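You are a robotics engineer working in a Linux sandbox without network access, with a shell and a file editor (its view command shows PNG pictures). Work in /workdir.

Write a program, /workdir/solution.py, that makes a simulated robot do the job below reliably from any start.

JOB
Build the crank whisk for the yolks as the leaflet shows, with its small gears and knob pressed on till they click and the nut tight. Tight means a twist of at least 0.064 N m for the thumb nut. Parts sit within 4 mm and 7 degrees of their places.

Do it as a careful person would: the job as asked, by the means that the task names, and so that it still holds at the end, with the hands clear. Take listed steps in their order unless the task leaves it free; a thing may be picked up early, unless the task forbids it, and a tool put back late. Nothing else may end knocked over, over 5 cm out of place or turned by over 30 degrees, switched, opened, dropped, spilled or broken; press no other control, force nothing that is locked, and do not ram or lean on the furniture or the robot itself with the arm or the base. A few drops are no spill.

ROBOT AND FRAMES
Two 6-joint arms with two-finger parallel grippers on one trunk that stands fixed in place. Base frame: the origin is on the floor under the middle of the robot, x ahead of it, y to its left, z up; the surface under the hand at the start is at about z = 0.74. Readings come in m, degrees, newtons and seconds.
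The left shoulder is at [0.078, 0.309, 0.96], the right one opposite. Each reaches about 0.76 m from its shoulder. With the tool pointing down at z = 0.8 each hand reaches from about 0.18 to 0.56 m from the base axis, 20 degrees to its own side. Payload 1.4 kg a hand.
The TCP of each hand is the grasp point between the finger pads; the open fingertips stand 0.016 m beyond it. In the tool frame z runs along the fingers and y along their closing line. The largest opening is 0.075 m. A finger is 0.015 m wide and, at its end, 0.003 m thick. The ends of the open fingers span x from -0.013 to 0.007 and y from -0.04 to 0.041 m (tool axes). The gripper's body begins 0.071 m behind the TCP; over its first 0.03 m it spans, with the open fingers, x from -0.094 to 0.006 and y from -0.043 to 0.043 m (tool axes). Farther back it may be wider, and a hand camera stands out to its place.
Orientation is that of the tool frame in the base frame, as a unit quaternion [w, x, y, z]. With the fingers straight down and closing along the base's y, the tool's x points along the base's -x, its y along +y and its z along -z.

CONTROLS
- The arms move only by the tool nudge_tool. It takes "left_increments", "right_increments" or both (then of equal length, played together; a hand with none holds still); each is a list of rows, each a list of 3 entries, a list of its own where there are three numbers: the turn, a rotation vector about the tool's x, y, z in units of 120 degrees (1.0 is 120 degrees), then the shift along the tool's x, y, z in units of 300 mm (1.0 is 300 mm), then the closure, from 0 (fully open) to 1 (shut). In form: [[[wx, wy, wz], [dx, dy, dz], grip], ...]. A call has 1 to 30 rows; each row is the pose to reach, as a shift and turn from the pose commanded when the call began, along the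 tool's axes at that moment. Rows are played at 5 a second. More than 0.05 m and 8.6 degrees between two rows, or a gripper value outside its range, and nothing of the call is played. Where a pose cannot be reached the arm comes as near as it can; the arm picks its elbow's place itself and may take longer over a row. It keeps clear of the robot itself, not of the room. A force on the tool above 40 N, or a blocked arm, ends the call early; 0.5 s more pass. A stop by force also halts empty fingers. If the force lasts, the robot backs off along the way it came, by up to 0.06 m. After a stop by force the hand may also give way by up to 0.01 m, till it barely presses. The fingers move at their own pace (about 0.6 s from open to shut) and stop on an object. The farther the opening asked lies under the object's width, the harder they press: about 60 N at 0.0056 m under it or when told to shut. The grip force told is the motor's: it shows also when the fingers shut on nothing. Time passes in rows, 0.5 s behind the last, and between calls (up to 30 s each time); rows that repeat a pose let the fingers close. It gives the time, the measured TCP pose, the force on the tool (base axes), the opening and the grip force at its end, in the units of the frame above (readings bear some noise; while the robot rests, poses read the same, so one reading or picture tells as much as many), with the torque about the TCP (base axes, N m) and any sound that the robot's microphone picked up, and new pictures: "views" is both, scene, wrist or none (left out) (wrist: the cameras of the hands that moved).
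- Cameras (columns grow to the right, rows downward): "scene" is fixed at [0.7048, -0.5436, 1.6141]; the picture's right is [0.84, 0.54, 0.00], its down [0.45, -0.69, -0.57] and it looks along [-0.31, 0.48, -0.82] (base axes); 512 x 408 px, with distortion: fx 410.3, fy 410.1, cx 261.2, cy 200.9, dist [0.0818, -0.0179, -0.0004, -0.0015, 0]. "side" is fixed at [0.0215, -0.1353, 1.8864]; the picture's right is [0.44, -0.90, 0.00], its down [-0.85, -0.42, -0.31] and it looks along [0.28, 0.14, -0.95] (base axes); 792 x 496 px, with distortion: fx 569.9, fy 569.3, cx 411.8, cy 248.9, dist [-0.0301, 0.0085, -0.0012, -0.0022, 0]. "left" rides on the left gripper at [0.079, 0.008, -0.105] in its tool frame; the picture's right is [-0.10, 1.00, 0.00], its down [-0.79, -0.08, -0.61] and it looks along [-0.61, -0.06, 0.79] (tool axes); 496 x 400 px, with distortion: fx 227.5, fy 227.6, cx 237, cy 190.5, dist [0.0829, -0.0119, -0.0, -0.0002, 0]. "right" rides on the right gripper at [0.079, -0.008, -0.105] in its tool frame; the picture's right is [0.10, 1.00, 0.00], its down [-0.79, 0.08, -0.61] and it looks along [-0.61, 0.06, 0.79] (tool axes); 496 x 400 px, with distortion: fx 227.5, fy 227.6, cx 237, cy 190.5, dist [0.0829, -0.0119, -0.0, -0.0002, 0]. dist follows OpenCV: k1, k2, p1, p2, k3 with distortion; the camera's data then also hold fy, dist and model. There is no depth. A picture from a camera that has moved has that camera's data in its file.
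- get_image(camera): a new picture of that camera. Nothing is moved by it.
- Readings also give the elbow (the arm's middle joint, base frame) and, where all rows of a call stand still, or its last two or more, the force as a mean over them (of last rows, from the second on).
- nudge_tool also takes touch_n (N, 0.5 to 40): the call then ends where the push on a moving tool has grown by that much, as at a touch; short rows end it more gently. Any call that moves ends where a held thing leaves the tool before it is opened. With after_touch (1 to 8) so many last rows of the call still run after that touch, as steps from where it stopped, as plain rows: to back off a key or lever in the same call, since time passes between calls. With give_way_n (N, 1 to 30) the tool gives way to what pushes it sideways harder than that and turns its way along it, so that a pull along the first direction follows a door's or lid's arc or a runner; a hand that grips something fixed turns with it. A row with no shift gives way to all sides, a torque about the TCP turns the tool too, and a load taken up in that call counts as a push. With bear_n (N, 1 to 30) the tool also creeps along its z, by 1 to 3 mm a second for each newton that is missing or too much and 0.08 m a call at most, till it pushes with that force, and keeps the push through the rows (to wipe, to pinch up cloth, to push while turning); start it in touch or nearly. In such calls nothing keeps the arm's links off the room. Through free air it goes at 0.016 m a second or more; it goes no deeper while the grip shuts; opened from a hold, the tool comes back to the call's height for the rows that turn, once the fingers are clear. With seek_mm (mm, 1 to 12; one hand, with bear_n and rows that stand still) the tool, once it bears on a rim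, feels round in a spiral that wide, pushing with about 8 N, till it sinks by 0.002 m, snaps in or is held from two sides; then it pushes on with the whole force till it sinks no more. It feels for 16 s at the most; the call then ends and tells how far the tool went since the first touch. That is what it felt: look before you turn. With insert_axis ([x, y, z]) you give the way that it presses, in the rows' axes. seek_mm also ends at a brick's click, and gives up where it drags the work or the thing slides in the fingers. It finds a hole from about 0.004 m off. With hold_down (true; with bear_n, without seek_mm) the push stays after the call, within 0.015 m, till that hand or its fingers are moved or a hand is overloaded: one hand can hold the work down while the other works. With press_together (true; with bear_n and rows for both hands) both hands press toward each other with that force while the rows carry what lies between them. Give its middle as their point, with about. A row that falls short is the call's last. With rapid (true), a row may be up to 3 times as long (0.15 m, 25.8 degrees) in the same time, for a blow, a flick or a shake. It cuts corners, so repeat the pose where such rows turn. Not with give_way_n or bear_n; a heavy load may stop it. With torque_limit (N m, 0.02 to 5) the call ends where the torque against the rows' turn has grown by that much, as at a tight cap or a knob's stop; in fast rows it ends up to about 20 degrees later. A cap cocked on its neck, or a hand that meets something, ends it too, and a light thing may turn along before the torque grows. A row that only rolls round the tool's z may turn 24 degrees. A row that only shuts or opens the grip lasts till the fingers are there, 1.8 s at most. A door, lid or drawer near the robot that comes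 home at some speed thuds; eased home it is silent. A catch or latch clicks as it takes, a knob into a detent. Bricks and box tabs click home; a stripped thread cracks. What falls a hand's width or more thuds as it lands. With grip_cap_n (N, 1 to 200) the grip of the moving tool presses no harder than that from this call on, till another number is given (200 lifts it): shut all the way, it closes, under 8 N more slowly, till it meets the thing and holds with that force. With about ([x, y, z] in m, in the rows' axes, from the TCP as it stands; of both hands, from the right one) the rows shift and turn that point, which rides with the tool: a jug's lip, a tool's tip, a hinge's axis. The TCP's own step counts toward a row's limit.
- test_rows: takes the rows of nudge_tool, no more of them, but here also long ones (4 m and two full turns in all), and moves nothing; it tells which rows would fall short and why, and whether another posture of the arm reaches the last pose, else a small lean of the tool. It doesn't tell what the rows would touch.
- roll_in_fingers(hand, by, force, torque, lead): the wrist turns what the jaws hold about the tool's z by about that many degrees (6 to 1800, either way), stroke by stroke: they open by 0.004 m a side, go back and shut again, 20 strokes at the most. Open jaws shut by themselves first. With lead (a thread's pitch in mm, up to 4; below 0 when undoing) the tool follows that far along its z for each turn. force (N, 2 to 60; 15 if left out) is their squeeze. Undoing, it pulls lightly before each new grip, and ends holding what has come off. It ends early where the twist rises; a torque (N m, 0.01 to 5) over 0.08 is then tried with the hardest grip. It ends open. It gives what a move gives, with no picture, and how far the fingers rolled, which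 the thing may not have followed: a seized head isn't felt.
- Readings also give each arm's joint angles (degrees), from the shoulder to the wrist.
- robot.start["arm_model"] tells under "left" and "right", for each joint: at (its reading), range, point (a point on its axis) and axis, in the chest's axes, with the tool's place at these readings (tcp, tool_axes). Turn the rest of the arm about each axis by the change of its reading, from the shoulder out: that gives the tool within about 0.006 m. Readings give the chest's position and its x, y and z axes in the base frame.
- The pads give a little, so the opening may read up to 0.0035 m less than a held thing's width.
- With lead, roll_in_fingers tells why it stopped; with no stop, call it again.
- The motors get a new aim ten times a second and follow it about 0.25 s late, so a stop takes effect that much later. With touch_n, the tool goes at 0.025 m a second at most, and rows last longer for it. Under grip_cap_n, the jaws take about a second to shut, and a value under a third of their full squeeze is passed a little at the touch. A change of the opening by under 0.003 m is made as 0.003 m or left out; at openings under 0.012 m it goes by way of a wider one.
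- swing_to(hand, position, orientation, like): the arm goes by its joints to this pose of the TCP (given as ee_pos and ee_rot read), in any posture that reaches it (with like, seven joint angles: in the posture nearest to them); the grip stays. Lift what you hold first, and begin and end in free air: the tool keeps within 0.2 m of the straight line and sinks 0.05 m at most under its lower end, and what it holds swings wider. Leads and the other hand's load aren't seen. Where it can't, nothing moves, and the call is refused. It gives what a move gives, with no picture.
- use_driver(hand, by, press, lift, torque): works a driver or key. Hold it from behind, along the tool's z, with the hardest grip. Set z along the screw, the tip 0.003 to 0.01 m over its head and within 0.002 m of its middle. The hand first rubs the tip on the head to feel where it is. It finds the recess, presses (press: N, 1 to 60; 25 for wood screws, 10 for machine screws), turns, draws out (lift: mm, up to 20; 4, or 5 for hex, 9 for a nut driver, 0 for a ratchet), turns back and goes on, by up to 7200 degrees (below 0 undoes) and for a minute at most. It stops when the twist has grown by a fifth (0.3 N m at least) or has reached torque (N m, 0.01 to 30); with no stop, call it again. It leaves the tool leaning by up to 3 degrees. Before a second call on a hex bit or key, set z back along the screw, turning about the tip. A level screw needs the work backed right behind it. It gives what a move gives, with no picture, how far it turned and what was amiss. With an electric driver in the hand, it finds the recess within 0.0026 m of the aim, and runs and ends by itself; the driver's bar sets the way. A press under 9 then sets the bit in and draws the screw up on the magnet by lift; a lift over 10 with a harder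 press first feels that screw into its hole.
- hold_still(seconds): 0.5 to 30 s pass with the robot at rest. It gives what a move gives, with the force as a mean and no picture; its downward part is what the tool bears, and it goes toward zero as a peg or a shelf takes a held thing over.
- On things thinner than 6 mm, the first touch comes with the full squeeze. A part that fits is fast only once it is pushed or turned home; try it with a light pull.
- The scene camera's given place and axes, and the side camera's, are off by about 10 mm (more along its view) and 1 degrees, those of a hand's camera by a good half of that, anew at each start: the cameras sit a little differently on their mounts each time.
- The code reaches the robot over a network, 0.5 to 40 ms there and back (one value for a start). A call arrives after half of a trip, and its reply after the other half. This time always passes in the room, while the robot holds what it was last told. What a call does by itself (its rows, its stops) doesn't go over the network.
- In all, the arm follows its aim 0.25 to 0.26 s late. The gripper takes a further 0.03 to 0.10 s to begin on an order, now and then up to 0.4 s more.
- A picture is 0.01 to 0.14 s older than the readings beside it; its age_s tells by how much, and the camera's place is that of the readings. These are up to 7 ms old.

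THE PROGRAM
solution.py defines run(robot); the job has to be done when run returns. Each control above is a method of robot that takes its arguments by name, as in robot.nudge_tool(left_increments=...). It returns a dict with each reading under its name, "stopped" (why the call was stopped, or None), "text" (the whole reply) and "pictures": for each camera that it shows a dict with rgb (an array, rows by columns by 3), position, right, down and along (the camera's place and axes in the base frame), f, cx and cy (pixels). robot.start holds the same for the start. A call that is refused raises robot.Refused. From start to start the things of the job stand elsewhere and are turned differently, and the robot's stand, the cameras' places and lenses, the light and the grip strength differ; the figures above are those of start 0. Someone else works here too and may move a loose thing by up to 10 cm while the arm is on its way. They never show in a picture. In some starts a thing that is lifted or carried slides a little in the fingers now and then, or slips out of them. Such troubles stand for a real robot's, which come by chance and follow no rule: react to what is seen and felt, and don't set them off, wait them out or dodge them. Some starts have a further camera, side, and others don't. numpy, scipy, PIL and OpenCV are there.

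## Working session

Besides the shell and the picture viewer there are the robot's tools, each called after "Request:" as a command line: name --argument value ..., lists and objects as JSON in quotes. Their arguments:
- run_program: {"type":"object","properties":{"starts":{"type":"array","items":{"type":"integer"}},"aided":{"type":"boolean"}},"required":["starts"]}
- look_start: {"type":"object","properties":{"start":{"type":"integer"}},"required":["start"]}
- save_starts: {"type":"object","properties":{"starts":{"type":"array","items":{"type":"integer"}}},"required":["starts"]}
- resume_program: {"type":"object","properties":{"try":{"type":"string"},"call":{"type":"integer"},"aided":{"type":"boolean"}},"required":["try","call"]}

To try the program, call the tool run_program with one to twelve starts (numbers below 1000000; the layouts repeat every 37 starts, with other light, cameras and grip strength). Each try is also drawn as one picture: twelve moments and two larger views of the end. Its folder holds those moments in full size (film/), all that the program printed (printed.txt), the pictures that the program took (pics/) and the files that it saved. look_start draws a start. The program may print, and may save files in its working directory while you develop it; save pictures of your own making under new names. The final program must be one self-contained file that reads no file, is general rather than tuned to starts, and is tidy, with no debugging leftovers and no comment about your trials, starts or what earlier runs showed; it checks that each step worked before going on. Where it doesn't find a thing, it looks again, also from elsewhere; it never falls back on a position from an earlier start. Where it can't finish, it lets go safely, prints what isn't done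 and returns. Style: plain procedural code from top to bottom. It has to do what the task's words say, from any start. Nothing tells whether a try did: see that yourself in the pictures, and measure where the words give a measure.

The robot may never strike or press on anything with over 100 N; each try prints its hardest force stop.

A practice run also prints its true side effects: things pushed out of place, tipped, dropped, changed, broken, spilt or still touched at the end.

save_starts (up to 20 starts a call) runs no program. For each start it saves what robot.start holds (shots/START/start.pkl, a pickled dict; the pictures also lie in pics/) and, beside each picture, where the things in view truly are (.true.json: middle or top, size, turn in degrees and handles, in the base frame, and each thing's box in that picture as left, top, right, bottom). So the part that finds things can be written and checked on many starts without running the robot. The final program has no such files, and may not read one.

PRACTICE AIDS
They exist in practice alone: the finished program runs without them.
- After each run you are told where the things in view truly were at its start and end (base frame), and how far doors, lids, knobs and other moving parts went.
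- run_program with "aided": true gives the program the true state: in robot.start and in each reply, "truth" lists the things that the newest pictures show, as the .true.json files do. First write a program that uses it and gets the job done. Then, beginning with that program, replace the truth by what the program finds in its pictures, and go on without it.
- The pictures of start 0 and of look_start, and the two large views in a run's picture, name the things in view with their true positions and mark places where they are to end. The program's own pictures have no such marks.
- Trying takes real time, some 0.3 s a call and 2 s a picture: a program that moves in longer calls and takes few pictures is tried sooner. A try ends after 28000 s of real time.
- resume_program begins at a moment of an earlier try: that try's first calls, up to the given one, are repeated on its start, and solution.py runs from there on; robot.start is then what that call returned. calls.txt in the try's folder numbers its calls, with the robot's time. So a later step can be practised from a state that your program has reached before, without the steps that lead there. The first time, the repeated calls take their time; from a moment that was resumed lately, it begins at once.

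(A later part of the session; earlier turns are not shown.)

View /workdir/tmp/a.png

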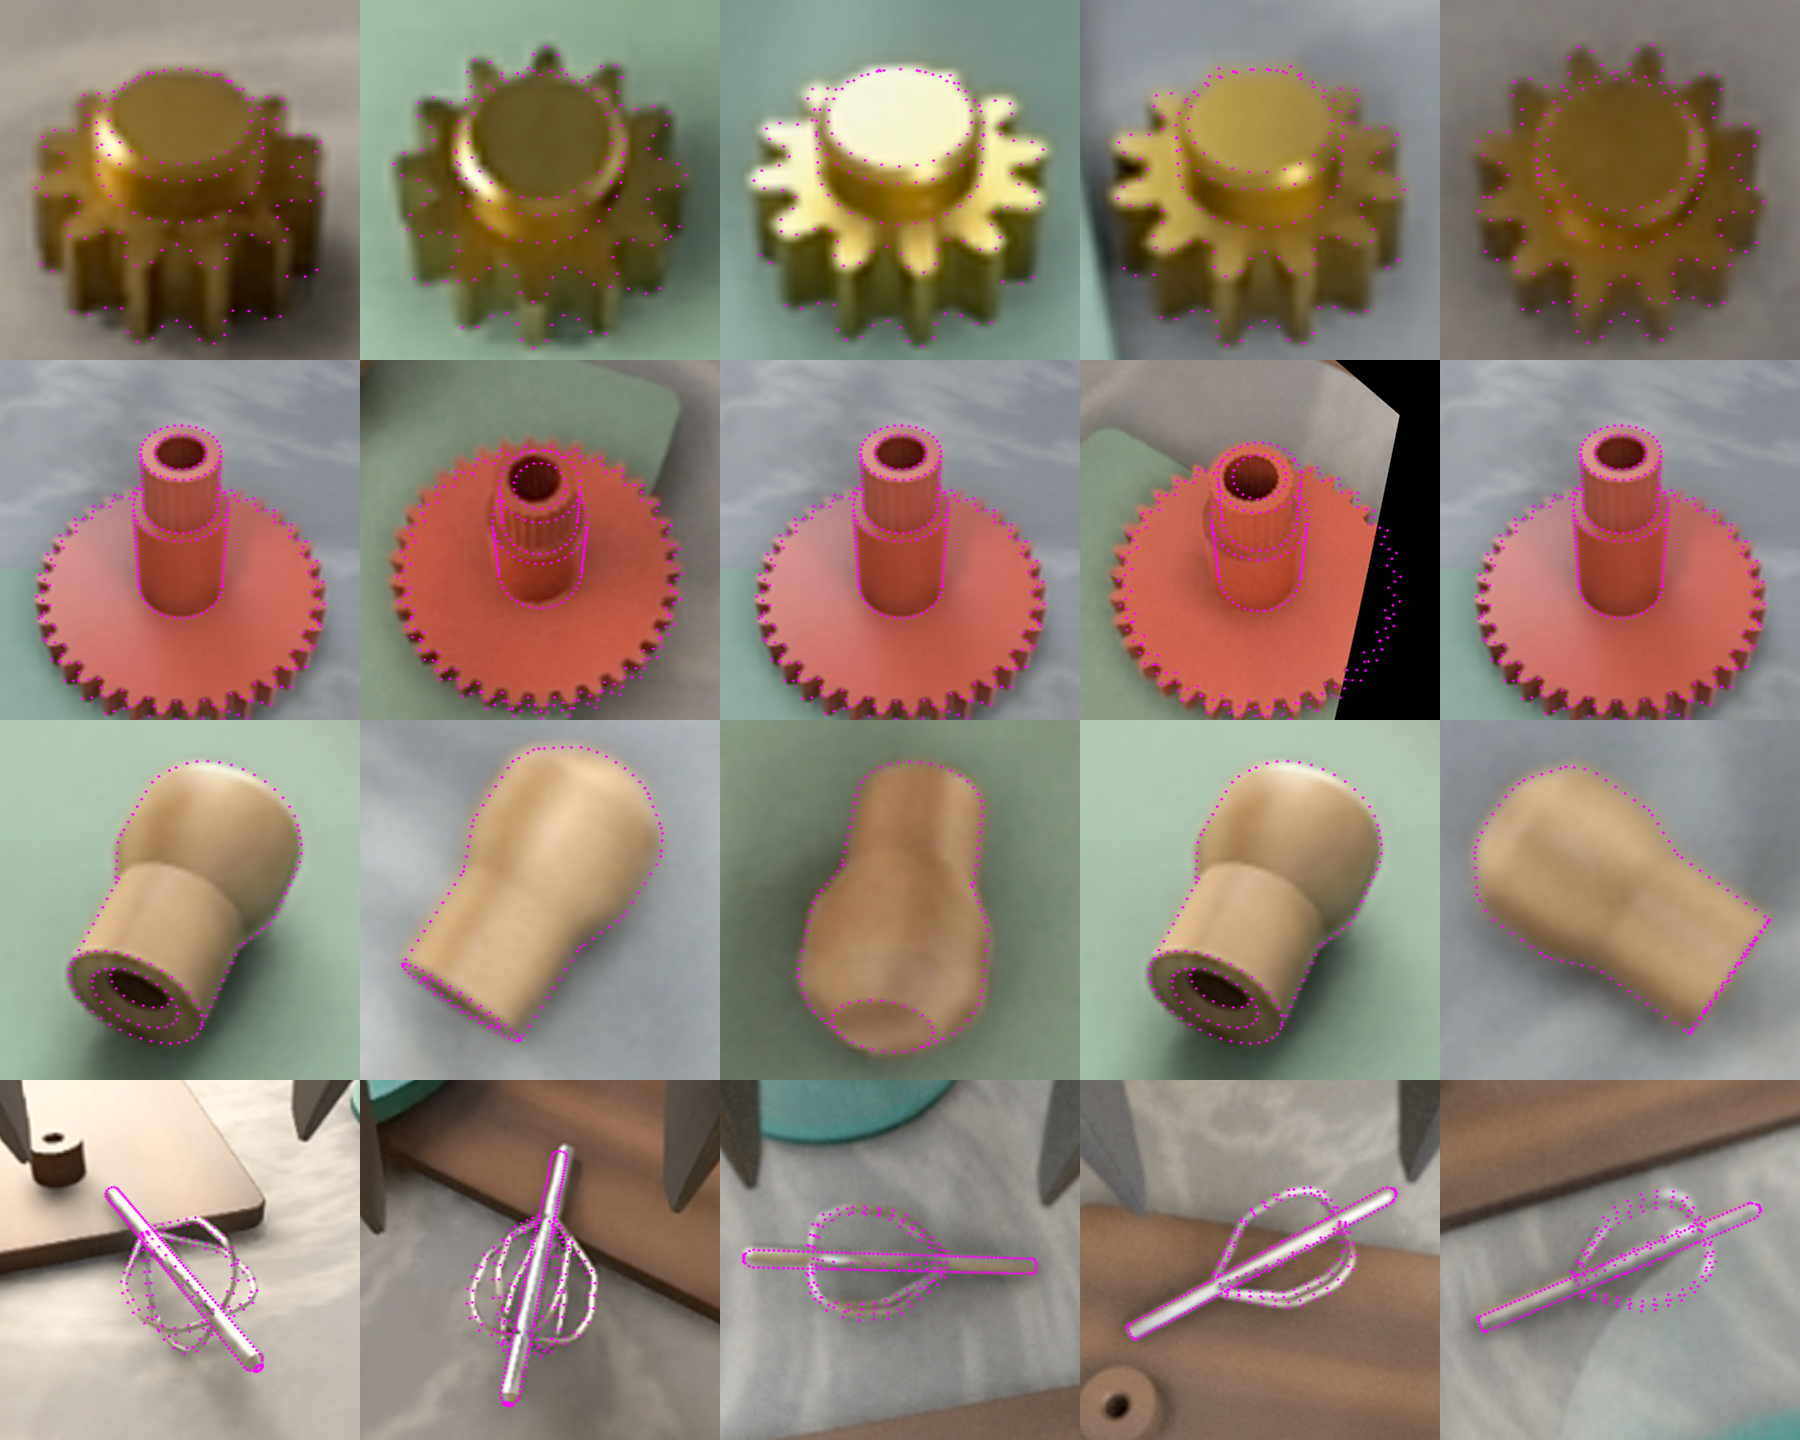

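```bash
cd /workdir && ls -la . src tmp | head -100
```

```text
.:
total 120
drwxr-xr-x  9 agent agent  4096 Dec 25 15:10 .
drwxr-xr-x 22 root  root   4096 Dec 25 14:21 ..
drwxr-xr-x  2 agent agent  4096 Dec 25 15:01 __pycache__
-rw-r--r--  1 agent agent  3564 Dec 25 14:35 ba0.py
-rw-r--r--  1 agent agent  2178 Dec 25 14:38 ba1.py
-rw-r--r--  1 agent agent  2527 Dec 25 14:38 ba2.py
-rw-r--r--  1 agent agent  2553 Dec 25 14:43 ba3.py
-rwxr-xr-x  1 agent agent   205 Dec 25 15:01 build.sh
-rw-r--r--  1 agent agent  2008 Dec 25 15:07 dev.py
-rw-r--r--  1 agent agent  6594 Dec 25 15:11 dims.py
-rw-r--r--  1 agent agent  1668 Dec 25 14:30 kin0.py
-rw-r--r--  1 agent agent  2268 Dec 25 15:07 meas.py
-rw-r--r--  1 agent agent   747 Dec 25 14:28 mont.py
drwxr-xr-x  2 agent agent  4096 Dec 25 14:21 pics
drwxr-xr-x 13 agent agent  4096 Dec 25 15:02 runs
drwxr-xr-x 42 agent agent  4096 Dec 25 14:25 shots
-rw-r--r--  1 agent agent 26847 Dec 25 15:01 solution.py
drwxr-xr-x  2 agent agent  4096 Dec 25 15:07 src
drwxr-xr-x  3 agent agent  4096 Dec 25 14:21 start0
-rw-r--r--  1 agent agent  2538 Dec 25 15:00 survey_design.py
-rw-r--r--  1 agent agent   398 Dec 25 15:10 t.py
drwxr-xr-x  2 agent agent  4096 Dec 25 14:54 tmp

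src:
total 68
drwxr-xr-x 2 agent agent  4096 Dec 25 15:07 .
drwxr-xr-x 9 agent agent  4096 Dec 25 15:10 ..
-rw-r--r-- 1 agent agent 10187 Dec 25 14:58 a_arm.py
-rw-r--r-- 1 agent agent 12843 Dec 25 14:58 b_calib.py
-rw-r--r-- 1 agent agent  1964 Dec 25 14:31 base.py
-rw-r--r-- 1 agent agent 12028 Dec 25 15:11 c_fit.py
-rw-r--r-- 1 agent agent  3197 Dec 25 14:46 exp2.py
-rw-r--r-- 1 agent agent  3817 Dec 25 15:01 exp3.py
-rw-r--r-- 1 agent agent  1731 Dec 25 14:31 exp_cal.py
-rw-r--r-- 1 agent agent   737 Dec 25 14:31 exp_move.py

tmp:
total 327288
drwxr-xr-x 2 agent agent      4096 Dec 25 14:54 .
drwxr-xr-x 9 agent agent      4096 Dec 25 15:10 ..
-rw-r--r-- 1 agent agent   2524783 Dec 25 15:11 a.png
-rw-r--r-- 1 agent agent   2477072 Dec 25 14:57 b.png
-rw-r--r-- 1 agent agent 102829285 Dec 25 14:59 cal11.pkl
-rw-r--r-- 1 agent agent  97271165 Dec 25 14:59 cal28.pkl
-rw-r--r-- 1 agent agent 108387586 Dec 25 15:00 cal35.pkl
-rw-r--r-- 1 agent agent   4223559 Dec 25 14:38 free0.pkl
-rw-r--r-- 1 agent agent   4223559 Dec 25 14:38 free11.pkl
-rw-r--r-- 1 agent agent   4223559 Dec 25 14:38 free23.pkl
-rw-r--r-- 1 agent agent   3673189 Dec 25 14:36 match0.pkl
-rw-r--r-- 1 agent agent   2850076 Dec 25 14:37 match11.pkl
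-rw-r--r-- 1 agent agent   2430352 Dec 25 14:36 match23.pkl
```

```bash
cd /workdir && cat src/a_arm.py
```

```text
import numpy as np
import cv2
from scipy.ndimage import gaussian_filter1d
from scipy.sparse import csr_matrix
from scipy.spatial.transform import Rotation

TABLE = 0.74
SIDE = {"left": 1.0, "right": -1.0}
OTHER = {"left": "right", "right": "left"}
UP = np.array([0.0, 0.0, 1.0])
DOWN = np.diag([-1.0, 1.0, -1.0])

# The arm with its upper arm upright and the tool pointing down.
JOINT_AXES = np.array([[0, 0, 1], [0, 1, 0], [0, 1, 0], [0, 1, 0], [1, 0, 0], [0, 0, 1]], float)
JOINT_POINTS = np.array([[0.06, 0, 0.96], [0.08, 0, 0.96], [0.08, 0, 1.224],
                         [0.325, 0, 1.284], [0.325, 0, 1.21], [0.325, 0, 1.21]])
TCP_HOME = np.array([0.281, 0, 1.0437])
JOINT_LOW = np.radians([-140, -80, -68, -172, -80, -114])
JOINT_HIGH = np.radians([140, 110, 78, -10, 80, 114])
LINK_MASSES = np.array([0, 1.5, 1.0, 0.45, 0.4, 0.7])
LINK_CENTRES = np.array([[0.06, 0, 0.94], [0.08, 0, 1.09], [0.2, 0, 1.27],
                         [0.36, 0, 1.25], [0.325, 0, 1.2], [0.325, 0, 1.12]])
FRICTION = np.radians([0.13, 0.38, 0.32, 0.24, 0.23, 0.27])
PLAY = np.radians([0.115, 0, 0, 0, 0, 0.035])
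WRIST_PLAY = np.radians([0, 0, 0, 0.125, 0.1, 0])

# What separates the true arm from its readings: base shift and turn, joint offsets,
# camera shift and turn, sag per newton metre of joints 2 to 5, and a factor on the play.
ERROR_MEAN = np.r_[0, 0, 0, np.radians([0, -1, 0]), np.radians([0, 0.3, 0.3, 0, 0, 0]), np.zeros(6),
                   np.radians([0.037, 0.03, 0.33, 0.35]), 1.0]
ERROR_SPREAD = np.r_[0.012, 0.012, 0.003, np.radians([0.5, 0.5, 0.5]), np.radians([0.5, 0.5, 0.5, 3, 2, 1.5]),
                     0.006, 0.006, 0.006, np.radians([0.8, 0.8, 0.8]),
                     np.radians([0.008, 0.02, 0.08, 0.1]), 0.15]

WORLD = {}
ARMS = {}


def unit(v):
    return np.asarray(v, float) / np.linalg.norm(v, axis=-1, keepdims=True)


def turn(v):
    """Rotation matrices of rotation vectors."""
    return Rotation.from_rotvec(v).as_matrix()


def turn_vector(R):
    return Rotation.from_matrix(R).as_rotvec()


def frame(R=np.eye(3), p=(0, 0, 0)):
    R = np.asarray(R)
    M = np.zeros(R.shape[:-2] + (4, 4))
    M[..., :3, :3], M[..., :3, 3], M[..., 3, 3] = R, p, 1
    return M


def inverse(M):
    return frame(M[:3, :3].T, -M[:3, :3].T @ M[:3, 3])


def place(M, points):
    return np.asarray(points) @ M[:3, :3].T + M[:3, 3]


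def shifted(M, d):
    return frame(M[:3, :3], M[:3, 3] + d)


def yaw_turn(degrees):
    return turn(UP * np.radians(degrees))


def heading(v):
    return np.degrees(np.arctan2(v[1], v[0]))


def wrap(degrees):
    return (degrees + 180) % 360 - 180


def angle_between(a, b):
    return np.degrees(np.arccos(np.clip(unit(a) @ unit(b), -1, 1)))


def tool_turn(yaw, pitch=0.0, roll=0.0):
    """Tool pointing down, leaning by pitch toward the heading yaw, with its camera behind it."""
    return Rotation.from_euler("ZYX", [yaw, -pitch, roll], degrees=True).as_matrix() @ DOWN


def between(A, B, share):
    w = turn_vector(A[:3, :3].T @ B[:3, :3])
    return frame(A[:3, :3] @ turn(w * share), A[:3, 3] + (B[:3, 3] - A[:3, 3]) * share)


def shoulder(hand):
    return np.array([0.06, 0.3 * SIDE[hand], 0.96])


def link_frames(hand, q):
    q = np.asarray(q)
    M, links = frame(p=(0, 0.3 * SIDE[hand], 0)), []
    for j in range(6):
        R = turn(q[..., j, None] * JOINT_AXES[j])
        M = M @ frame(R, JOINT_POINTS[j] - R @ JOINT_POINTS[j])
        links.append(M)
    return links


def forward(hand, q):
    return link_frames(hand, q)[-1] @ frame(DOWN, TCP_HOME)


def backward(hand, M):
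    """Joint angles for a read pose; beyond reach, the elbow's angle runs past its limit."""
    R = M[..., :3, :3]
    W = M[..., :3, 3] - 0.1663 * R[..., 2] - 0.044 * R[..., 0] - shoulder(hand)
    q1 = np.arctan2(W[..., 1], W[..., 0])
    Q = turn(-q1[..., None] * UP) @ R @ DOWN
    lean = np.arctan2(Q[..., 0, 2], Q[..., 2, 2])
    q5 = -np.arcsin(np.clip(Q[..., 1, 2], -1, 1))
    q6 = np.arctan2(Q[..., 1, 0], Q[..., 1, 1])
    r = np.hypot(W[..., 0], W[..., 1]) - 0.02 + 0.074 * np.sin(lean)
    z = W[..., 2] + 0.074 * np.cos(lean)
    a, b, d = 0.264, np.hypot(0.245, 0.06), np.hypot(r, z)
    q2 = np.arctan2(r, z) - np.arccos(np.clip((a * a + d * d - b * b) / (2 * a * d), -1, 1))
    q3 = np.pi / 2 + np.arctan2(0.06, 0.245) - np.arccos(np.clip((a * a + b * b - d * d) / (2 * a * b), -1, 1))
    return np.stack([q1, q2, q3, lean - q2 - q3, q5, q6], -1)


def gravity_torques(hand, q):
    links = link_frames(hand, q)
    moment, mass, torques = 0.0, 0.0, []
    for j in range(5, -1, -1):
        R, p = links[j][..., :3, :3], links[j][..., :3, 3]
        moment = moment + LINK_MASSES[j] * (R @ LINK_CENTRES[j] + p)
        mass += LINK_MASSES[j]
        lever = moment - mass * (R @ JOINT_POINTS[j] + p)
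        torques.append((np.cross(lever, -9.81 * UP) * (R @ JOINT_AXES[j])).sum(-1))
    return np.stack(torques[::-1], -1)


def true_tool(hand, q, play=0.0, errors=None):
    """Where the tool truly is when the motors read q."""
    e = ARMS[hand]["errors"] if errors is None else errors
    torques = gravity_torques(hand, q)
    q = q + e[6:12] + np.r_[0, e[18:22], 0] * torques + WRIST_PLAY * np.tanh(torques / 0.05) + e[22] * play
    R = turn(e[3:6])
    return frame(R, shoulder(hand) - R @ shoulder(hand) + e[:3]) @ forward(hand, q)


def camera_mount(hand, errors=None):
    e = np.zeros(23) if errors is None else errors
    R = Rotation.from_euler("ZYZ", [-174.4 * SIDE[hand], 37.727, -90.035], degrees=True).as_matrix()
    return frame(R, (0.0792, 0.0077 * SIDE[hand], -0.10477)) @ frame(turn(e[15:18]), e[12:15])


def joints_for(hand, M, play=0.0):
    """The motor angles that truly bring the tool to M (one pose or a stack of them)."""
    aim = M
    for _ in range(3):
        q = backward(hand, aim)
        aim = forward(hand, q) @ np.linalg.inv(true_tool(hand, q, play)) @ M
    return backward(hand, aim)


def joint_room(hand, M):
    """Degrees left to the nearest joint limit."""
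    q = joints_for(hand, M)
    return np.degrees(np.minimum(q - JOINT_LOW, JOINT_HIGH - q).min(-1))


def tool(hand):
    arm = ARMS[hand]
    return true_tool(hand, arm["q"], arm["play"])


def camera_frame(picture):
    u, _, v = np.linalg.svd(np.array([picture["right"], picture["down"], picture["along"]]).T)
    return frame(u @ v, picture["position"])


def read_joints(hand, reply):
    picture = reply["pictures"].get(hand)
    if picture is not None:
        return backward(hand, camera_frame(picture) @ inverse(camera_mount(hand)))
    w, x, y, z = reply[hand + "_ee_rot"]
    return backward(hand, frame(Rotation.from_quat([x, y, z, w]).as_matrix(), reply[hand + "_ee_pos"]))


def take_readings(reply, hand, via=()):
    """Note a reply for the hand that moved; via are the joint angles that it passed."""
    arm = ARMS[hand]
    q = read_joints(hand, reply)
    way = [arm["q"]] + [v + (q - via[-1]) for v in via[:-1]] + [q]
    for a, b in zip(way, way[1:]):
        arm["play"] = np.clip(arm["play"] - (b - a), -PLAY, PLAY)
    arm.update(q=q, gap=reply[hand + "_finger_gap"], squeeze=reply[hand + "_finger_force"],
               force=np.array(reply[hand + "_force"]))
    WORLD["reply"] = reply


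def begin(robot):
    WORLD.update(robot=robot, reply=robot.start)
    for hand in SIDE:
        q = read_joints(hand, robot.start)
        ARMS[hand] = dict(q=q, aim=q.copy(), play=np.zeros(6), errors=ERROR_MEAN.copy(), grip=0.0, held=None)
        take_readings(robot.start, hand)


def grip_for(gap):
    return float(np.clip(1 - gap / 0.075, 0, 1))


def play_rows(hand, aims, grips, **options):
    """Send motor aims as the rows of one call."""
    arm = ARMS[hand]
    steps = inverse(forward(hand, arm["aim"])) @ forward(hand, np.array(aims))
    rows = [[(np.degrees(turn_vector(D[:3, :3])) / 120).tolist(), (D[:3, 3] / 0.3).tolist(), float(g)]
            for D, g in zip(steps, grips)]
    reply = WORLD["robot"].nudge_tool(**{hand + "_increments": rows}, **options)
    take_readings(reply, hand, [] if reply["stopped"] else list(aims))
    arm["aim"], arm["grip"] = np.array(aims[-1]), float(grips[-1])
    if reply["stopped"] or "out of reach" in reply["text"] or "bear_n" in options:
        arm["aim"] = arm["q"].copy()
    return reply


def move(hand, poses, speed=0.03, grip=None, free=True, rest=1, **options):
    """Go in straight lines through true tool poses, leading each joint by its friction.

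    In free air the gap between aim and reading is then taken to be friction alone, which
    cancels the sag under a load. Returns the last reply.
    """
    arm = ARMS[hand]
    way, here = [], tool(hand)
    for M in np.reshape(poses, (-1, 4, 4)):
        angle = np.degrees(np.linalg.norm(turn_vector(here[:3, :3].T @ M[:3, :3])))
        count = int(max(1, np.ceil(np.linalg.norm(M[:3, 3] - here[:3, 3]) / speed), np.ceil(angle / min(6.5, speed * 400))))
        way += [between(here, M, (k + 1) / count) for k in range(count)]
        here = M
    way = np.array(way)
    q = joints_for(hand, way)
    play, last, aims = arm["play"], arm["q"], []
    lead = np.clip(arm["aim"] - arm["q"], -FRICTION, FRICTION)
    surplus = arm["aim"] - arm["q"] - lead
    for k, row in enumerate(q):
        change = row - play - last
        moving = np.abs(change) > np.radians(0.02)
        play = np.where(moving, -PLAY * np.sign(change), play)
        lead = np.where(moving, FRICTION * np.sign(change), lead)
        last = row - play
        aims.append(last + lead + surplus * max(0.0, 1 - (k + 1) / min(len(q), 4)))
    aims += [aims[-1]] * rest
    views = options.pop("views", None)
    for first in range(0, len(aims), 30):
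        part = aims[first:first + 30]
        extra = dict(views=views) if views and first + 30 >= len(aims) else {}
        reply = play_rows(hand, part, [arm["grip"] if grip is None else grip] * len(part), **options, **extra)
        if reply["stopped"]:
            return reply
    if free:
        arm["aim"] = arm["q"] + lead
    return reply


def set_grip(hand, grip, cap=None, **options):
    if cap is not None:
        options["grip_cap_n"] = cap
    return play_rows(hand, [ARMS[hand]["aim"]] * 3, [grip] * 3, **options)
```

```bash
cd /workdir && cat src/b_calib.py
```

```text
# A finger's outline as its camera sees it (x, outward from the pad, z), and its convex pieces.
FINGER_OUTLINE = np.array([(6.34, 23.68, -52.46), (6.02, 7.42, -13.11), (5.77, 2.7, 14.32), (5.78, 0.14, 14.32),
                           (-4.7, -0.05, 14.35), (-18.17, 0.11, 0.15), (-40.43, 1.5, -25.84)]) / 1000
FINGER_SECTIONS = np.array([(14.4, -4.8, 2.7), (0, -18.3, 5.2), (-13.1, -29.8, 7.4), (-26, -41, 12.8),
                            (-43, -60, 19.8), (-52.5, -80, 23.7), (-58, -94, 24.5), (-71, -94, 24.5)]) / 1000


def project(view, points):
    """Pixels of points given in the base frame."""
    lens, C = view["lens"], view["camera"]
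    X = (points - C[:3, 3]) @ C[:3, :3]
    xy = X[..., :2] / np.maximum(X[..., 2:], 1e-3)
    r = np.minimum((xy * xy).sum(-1, keepdims=True), 3.0)
    k1, k2 = lens["dist"][:2]
    return xy * (1 + k1 * r + k2 * r * r) * (lens["f"], lens["fy"]) + (lens["cx"], lens["cy"])


def rays(view, pixels):
    """Directions in the base frame of the rays through pixels."""
    lens = view["lens"]
    seen = (np.asarray(pixels, float) - (lens["cx"], lens["cy"])) / (lens["f"], lens["fy"])
    xy, (k1, k2) = seen, lens["dist"][:2]
    for _ in range(8):
        r = (xy * xy).sum(-1, keepdims=True)
        xy = seen / (1 + k1 * r + k2 * r * r)
    return unit(np.concatenate([xy, np.ones_like(xy[..., :1])], -1)) @ view["camera"][:3, :3].T


def on_level(view, pixels, z):
    d, eye = rays(view, pixels), view["camera"][:3, 3]
    return eye + d * (z - eye[2]) / np.minimum(d[..., 2:], -1e-3)


def sample(image, pixels):
    pixels = np.asarray(pixels, np.float32)
    flat = pixels.reshape(-1, 2)
    padded = np.pad(flat, ((0, 1024 - len(flat) % 1024), (0, 0)))
    values = cv2.remap(image, padded.reshape(-1, 1024, 2), None, cv2.INTER_LINEAR)
    return values.reshape((-1,) + image.shape[2:])[:len(flat)].reshape(pixels.shape[:-1] + image.shape[2:])


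def finger_piece(k, side, gap, depth=1.0):
    """Corners of the k-th slice of a finger, no farther back than depth."""
    return np.array([(x, side * (gap / 2 + y), z) for z, back, thick in FINGER_SECTIONS[k:k + 2]
                     for x in (0.006, max(back, -depth)) for y in (0, thick)])


def clear_area(view, margin=2, depth=1.0):
    """1 where the picture is not covered by the hand's own gripper."""
    own = dict(lens=view["lens"], camera=inverse(view["tool"]) @ view["camera"])
    pieces = [finger_piece(k, side, view["gap"], depth) for k in range(7) for side in (-1, 1)]
    pieces.append([(x, y, z) for x in (-0.09, 0.008) for y in (-0.052, 0.052) for z in (-0.11, -0.075)])
    reach = max(0.026 + view["gap"] / 2, 0.04)
    pieces.append([(x, y, z) for x in (-0.02, 0.008) for y in (-reach, reach) for z in (-0.08, -0.062)])
    mask = np.zeros(view["rgb"].shape[:2], np.uint8)
    for corners in map(np.array, pieces):
        pixels = project(own, ((corners[:, None] + corners[None]) / 2).reshape(-1, 3))
        cv2.fillConvexPoly(mask, cv2.convexHull(np.round(pixels).astype(np.int32)), 1)
    mask = cv2.dilate(mask, cv2.getStructuringElement(cv2.MORPH_ELLIPSE, (2 * margin + 1, 2 * margin + 1)))
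    mask[:2] = mask[-2:] = mask[:, :2] = mask[:, -2:] = 1
    return 1 - mask.astype(np.float32)


def make_view(hand, picture):
    arm = ARMS[hand]
    view = dict(hand=hand, rgb=picture["rgb"], lens={k: picture[k] for k in ("f", "fy", "cx", "cy", "dist")},
                q=arm["q"].copy(), play=arm["play"].copy(), gap=arm["gap"])
    locate_view(view)
    return view


def locate_view(view):
    hand = view["hand"]
    view["tool"] = true_tool(hand, view["q"], view["play"])
    view["camera"] = view["tool"] @ camera_mount(hand, ARMS[hand]["errors"])
    view["clear"] = clear_area(view, 2 if "mount" in ARMS[hand] else 14)


def look(hand):
    """A new picture of a hand's camera, with its true pose."""
    reply = WORLD["robot"].get_image(camera=hand)
    ARMS[hand]["q"] = read_joints(hand, reply)
    return make_view(hand, reply["pictures"][hand])


def fit_mount(hand, views):
    """Find how the camera sits on its hand from the outline of the open fingers."""
    views = [v for v in views if v["hand"] == hand and v["gap"] > 0.07]
    grey = np.percentile([v["rgb"].mean(-1) for v in views], 65, axis=0).astype(np.float32)
    points, tangents, sides = [], [], []
    for side in (-1, 1):
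        corners = FINGER_OUTLINE * (1, side, 1) + (0, side * 0.0375, 0)
        for a, b, count in zip(corners, corners[1:], (16, 12, 1, 3, 8, 8)):
            for share in 0.1 + 0.8 * (np.arange(count) + 0.5) / count:
                points.append(a + (b - a) * share), tangents.append(unit(b - a)), sides.append([side])
    points, tangents = np.array(points), np.array(tangents)

    def pixels(mount, at=points):
        return project(dict(lens=views[0]["lens"], camera=camera_mount(hand, np.r_[np.zeros(12), mount])), at)

    mount = start = ARMS[hand]["errors"][12:18]
    prior = np.diag(np.array([2e-3] * 3 + [0.01] * 3) ** -2.0)
    for reach in (9, 6, 4, 3, 2, 2):
        spots = pixels(mount)
        along = unit(pixels(mount, points + 1e-4 * tangents) - spots)
        normals = np.c_[-along[:, 1], along[:, 0]] * sides
        offsets = np.arange(-reach - 2, reach + 2.01, 0.1)
        rise = gaussian_filter1d(sample(grey, spots[:, None] + normals[:, None] * offsets[:, None]), 7, 1, order=1)
        miss = offsets[20:-20][rise[:, 20:-20].argmax(1)]
        J = np.stack([((pixels(mount + d) - spots) * normals).sum(1) / 1e-6 for d in 1e-6 * np.eye(6)], 1)
        weight = 1 / (0.25 + (3 * miss / reach) ** 2 / 2)
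        normal = J.T @ (J * weight[:, None])
        mount = mount + np.linalg.solve(normal + prior, J.T @ (miss * weight) + prior @ (start - mount))
    ARMS[hand]["mount"] = mount, normal
    return float(np.median(np.abs(miss)))


def table_features(view):
    """Features of the bare table top in a picture laid flat, as rays in the camera's frame."""
    C = view["camera"]
    height = C[2, 3] - TABLE
    step = height / 260
    axis = step * np.arange(-450, 450)
    grid = np.stack(np.broadcast_arrays(C[0, 3] + axis[None], C[1, 3] + axis[:, None], TABLE), -1)
    coarse = grid[::10, ::10]
    seen = sample(view["clear"], project(view, coarse)) > 0.99
    seen &= np.linalg.norm(coarse - C[:3, 3], axis=-1) < 2 * height
    rows, columns = np.nonzero(seen)
    if len(rows) < 30:
        return None
    grid = grid[10 * rows.min():10 * rows.max() + 10, 10 * columns.min():10 * columns.max() + 10]
    pixels = project(view, grid)
    colour = np.log(sample(view["rgb"], pixels).astype(np.float32) + 8)
    grey = colour.mean(-1)
    tint = cv2.GaussianBlur(colour - grey[..., None], (0, 0), 1.5)
    bare = (sample(view["clear"], pixels) > 0.99) & (np.linalg.norm(grid - C[:3, 3], axis=-1) < 2 * height)
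    bare &= (np.abs(tint).max(-1) < 0.22) & (np.abs(tint[..., 1]) < 0.06) & (grey > np.log(45))
    bare = cv2.erode(bare.astype(np.uint8), np.ones((7, 7)))
    weight = bare.astype(np.float32)
    smooth = cv2.GaussianBlur(grey * weight, (0, 0), 8) / (cv2.GaussianBlur(weight, (0, 0), 8) + 1e-4)
    grain = np.clip(128 + 500 * (grey - smooth) * weight, 0, 255).astype(np.uint8)
    sift = cv2.SIFT_create(700, contrastThreshold=0.02, enable_precise_upscale=True)
    spots, codes = sift.detectAndCompute(grain, cv2.erode(bare, np.ones((7, 7))))
    if len(spots) < 12:
        return None
    points = grid[0, 0] + step * np.array([s.pt + (0,) for s in spots])
    return dict(points=points[:, :2], codes=codes, rays=unit((points - C[:3, 3]) @ C[:3, :3]), step=step)


def match_features(a, b):
    """Pairs of rays of two pictures that meet on the table."""
    near = np.linalg.norm(a["points"][:, None] - b["points"][None], axis=-1) < 0.08
    if near.any(1).sum() < 12:
        return None
    unlike = (a["codes"] ** 2).sum(1)[:, None] + (b["codes"] ** 2).sum(1) - 2 * a["codes"] @ b["codes"].T
    best = np.argsort(unlike, 1)[:, :2]
    index = np.arange(len(best))
    good = near[index, best[:, 0]] & (unlike[index, best[:, 0]] < 0.56 * unlike[index, best[:, 1]])
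    i, j = index[good], best[good, 0]
    if len(i) < 10:
        return None
    H, fits = cv2.findHomography(1000 * a["points"][i], 1000 * b["points"][j], cv2.RANSAC,
                                 1300 * max(a["step"], b["step"]))
    if H is None or fits.sum() < 10:
        return None
    keep = np.flatnonzero(fits)
    keep = keep[np.linspace(0, len(keep) - 1, min(len(keep), 30)).astype(int)]
    return a["rays"][i[keep]], b["rays"][j[keep]]


def nudged(M, twist):
    """Poses shifted by the first half of a twist and turned in place by its second half."""
    return frame(turn(twist[..., 3:]) @ M[..., :3, :3], M[..., :3, 3] + twist[..., :3])


def twist_between(A, B):
    return np.concatenate([B[..., :3, 3] - A[..., :3, 3],
                           turn_vector(B[..., :3, :3] @ np.swapaxes(A[..., :3, :3], -1, -2))], -1)


def table_hits(cameras, directions):
    """Where rays meet the table, their lengths, and how a camera's twist moves these points."""
    d = np.einsum("nij,nj->ni", cameras[:, :3, :3], directions)
    length = (TABLE - cameras[:, 2, 3]) / d[:, 2]
    slide = np.eye(3)[:2] - (d[:, :2] / d[:, 2:])[:, :, None] * UP
    swing = np.cross(np.eye(3), (d * length[:, None])[:, None]).transpose(0, 2, 1)
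    return cameras[:, :2, 3] + d[:, :2] * length[:, None], length, np.concatenate([slide, slide @ swing], -1)


def calibrate(views):
    """Fit both arms' errors so that all pictures agree on the table's grain. Returns the misfit in pixels."""
    for view in views:
        if "features" not in view:
            view["features"] = table_features(view)
    views = [v for v in views if v["features"] is not None]
    links = []
    for i, view in enumerate(views):
        known = view.setdefault("matches", {})
        for j, other in enumerate(views[:i]):
            if id(other) not in known:
                known[id(other)] = match_features(view["features"], other["features"])
            if known[id(other)] is not None:
                links += [(i, j, a, b) for a, b in zip(*known[id(other)])]
    if len(links) < 100:
        return np.inf
    first, second, first_rays, second_rays = map(np.array, zip(*links))
    n = len(views)
    q, play = np.array([v["q"] for v in views]), np.array([v["play"] for v in views])
    owned = {hand: np.array([v["hand"] == hand for v in views]) for hand in SIDE}
    spread = np.r_[ERROR_SPREAD, ERROR_SPREAD, np.tile([3e-4] * 3 + [8e-4] * 3, n)]
    mean = np.r_[ERROR_MEAN, ERROR_MEAN, np.zeros(6 * n)]
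    x = np.r_[ARMS["left"]["errors"], ARMS["right"]["errors"], np.zeros(6 * n)]
    columns = np.concatenate([6 * first[:, None] + np.arange(6), 6 * second[:, None] + np.arange(6)], 1)
    for tolerance in (20, 5, 2, 1, 0.5, 0.5, 0.5):
        cameras, chain = np.zeros((n, 4, 4)), np.zeros((n, 6, 46))
        normal, slope = np.eye(len(x)), (x - mean) / spread
        for at, hand in zip((0, 23), SIDE):
            mine, e = owned[hand], x[at:at + 23]
            if mine.any():
                poses = [true_tool(hand, q[mine], play[mine], e + d) @ camera_mount(hand, e + d)
                         for d in np.r_[np.zeros((1, 23)), 1e-6 * np.eye(23)]]
                cameras[mine] = poses[0]
                chain[mine, :, at:at + 23] = np.stack([twist_between(poses[0], M) for M in poses[1:]], -1) / 1e-6
            if "mount" in ARMS[hand]:
                seen, weight = ARMS[hand]["mount"]
                block, scale = slice(at + 12, at + 18), ERROR_SPREAD[12:18]
                normal[block, block] += weight * scale * scale[:, None]
                slope[block] += scale * (weight @ (e[12:18] - seen))
        cameras = nudged(cameras, x[46:].reshape(n, 6))
        a, length_a, moves_a = table_hits(cameras[first], first_rays)
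        b, length_b, moves_b = table_hits(cameras[second], second_rays)
        pixel = np.hypot(length_a, length_b) / 227
        misfit = np.linalg.norm(a - b, axis=1) / pixel
        weight = 2 / pixel / np.hypot(1, misfit / tolerance)
        entries = np.concatenate([moves_a, -moves_b], -1) * weight[:, None, None]
        J = csr_matrix((entries.ravel(), columns.repeat(2, 0).ravel(), np.arange(0, entries.size + 1, 12)),
                       shape=(2 * len(a), 6 * n))
        G = np.c_[chain.reshape(-1, 46), np.eye(6 * n)] * spread
        normal += G.T @ ((J.T @ J) @ G)
        slope += G.T @ (J.T @ ((a - b) * weight[:, None]).ravel())
        x = x - spread * np.linalg.solve(normal, slope)
    ARMS["left"]["errors"], ARMS["right"]["errors"] = x[:23], x[23:46]
    WORLD["doubt"] = np.linalg.inv(normal)[:46, :46] * spread[:46] * spread[:46, None]
    for view, twist in zip(views, x[46:].reshape(n, 6)):
        locate_view(view)
        view["camera"] = nudged(view["camera"], twist)
    return float(np.median(misfit))
```

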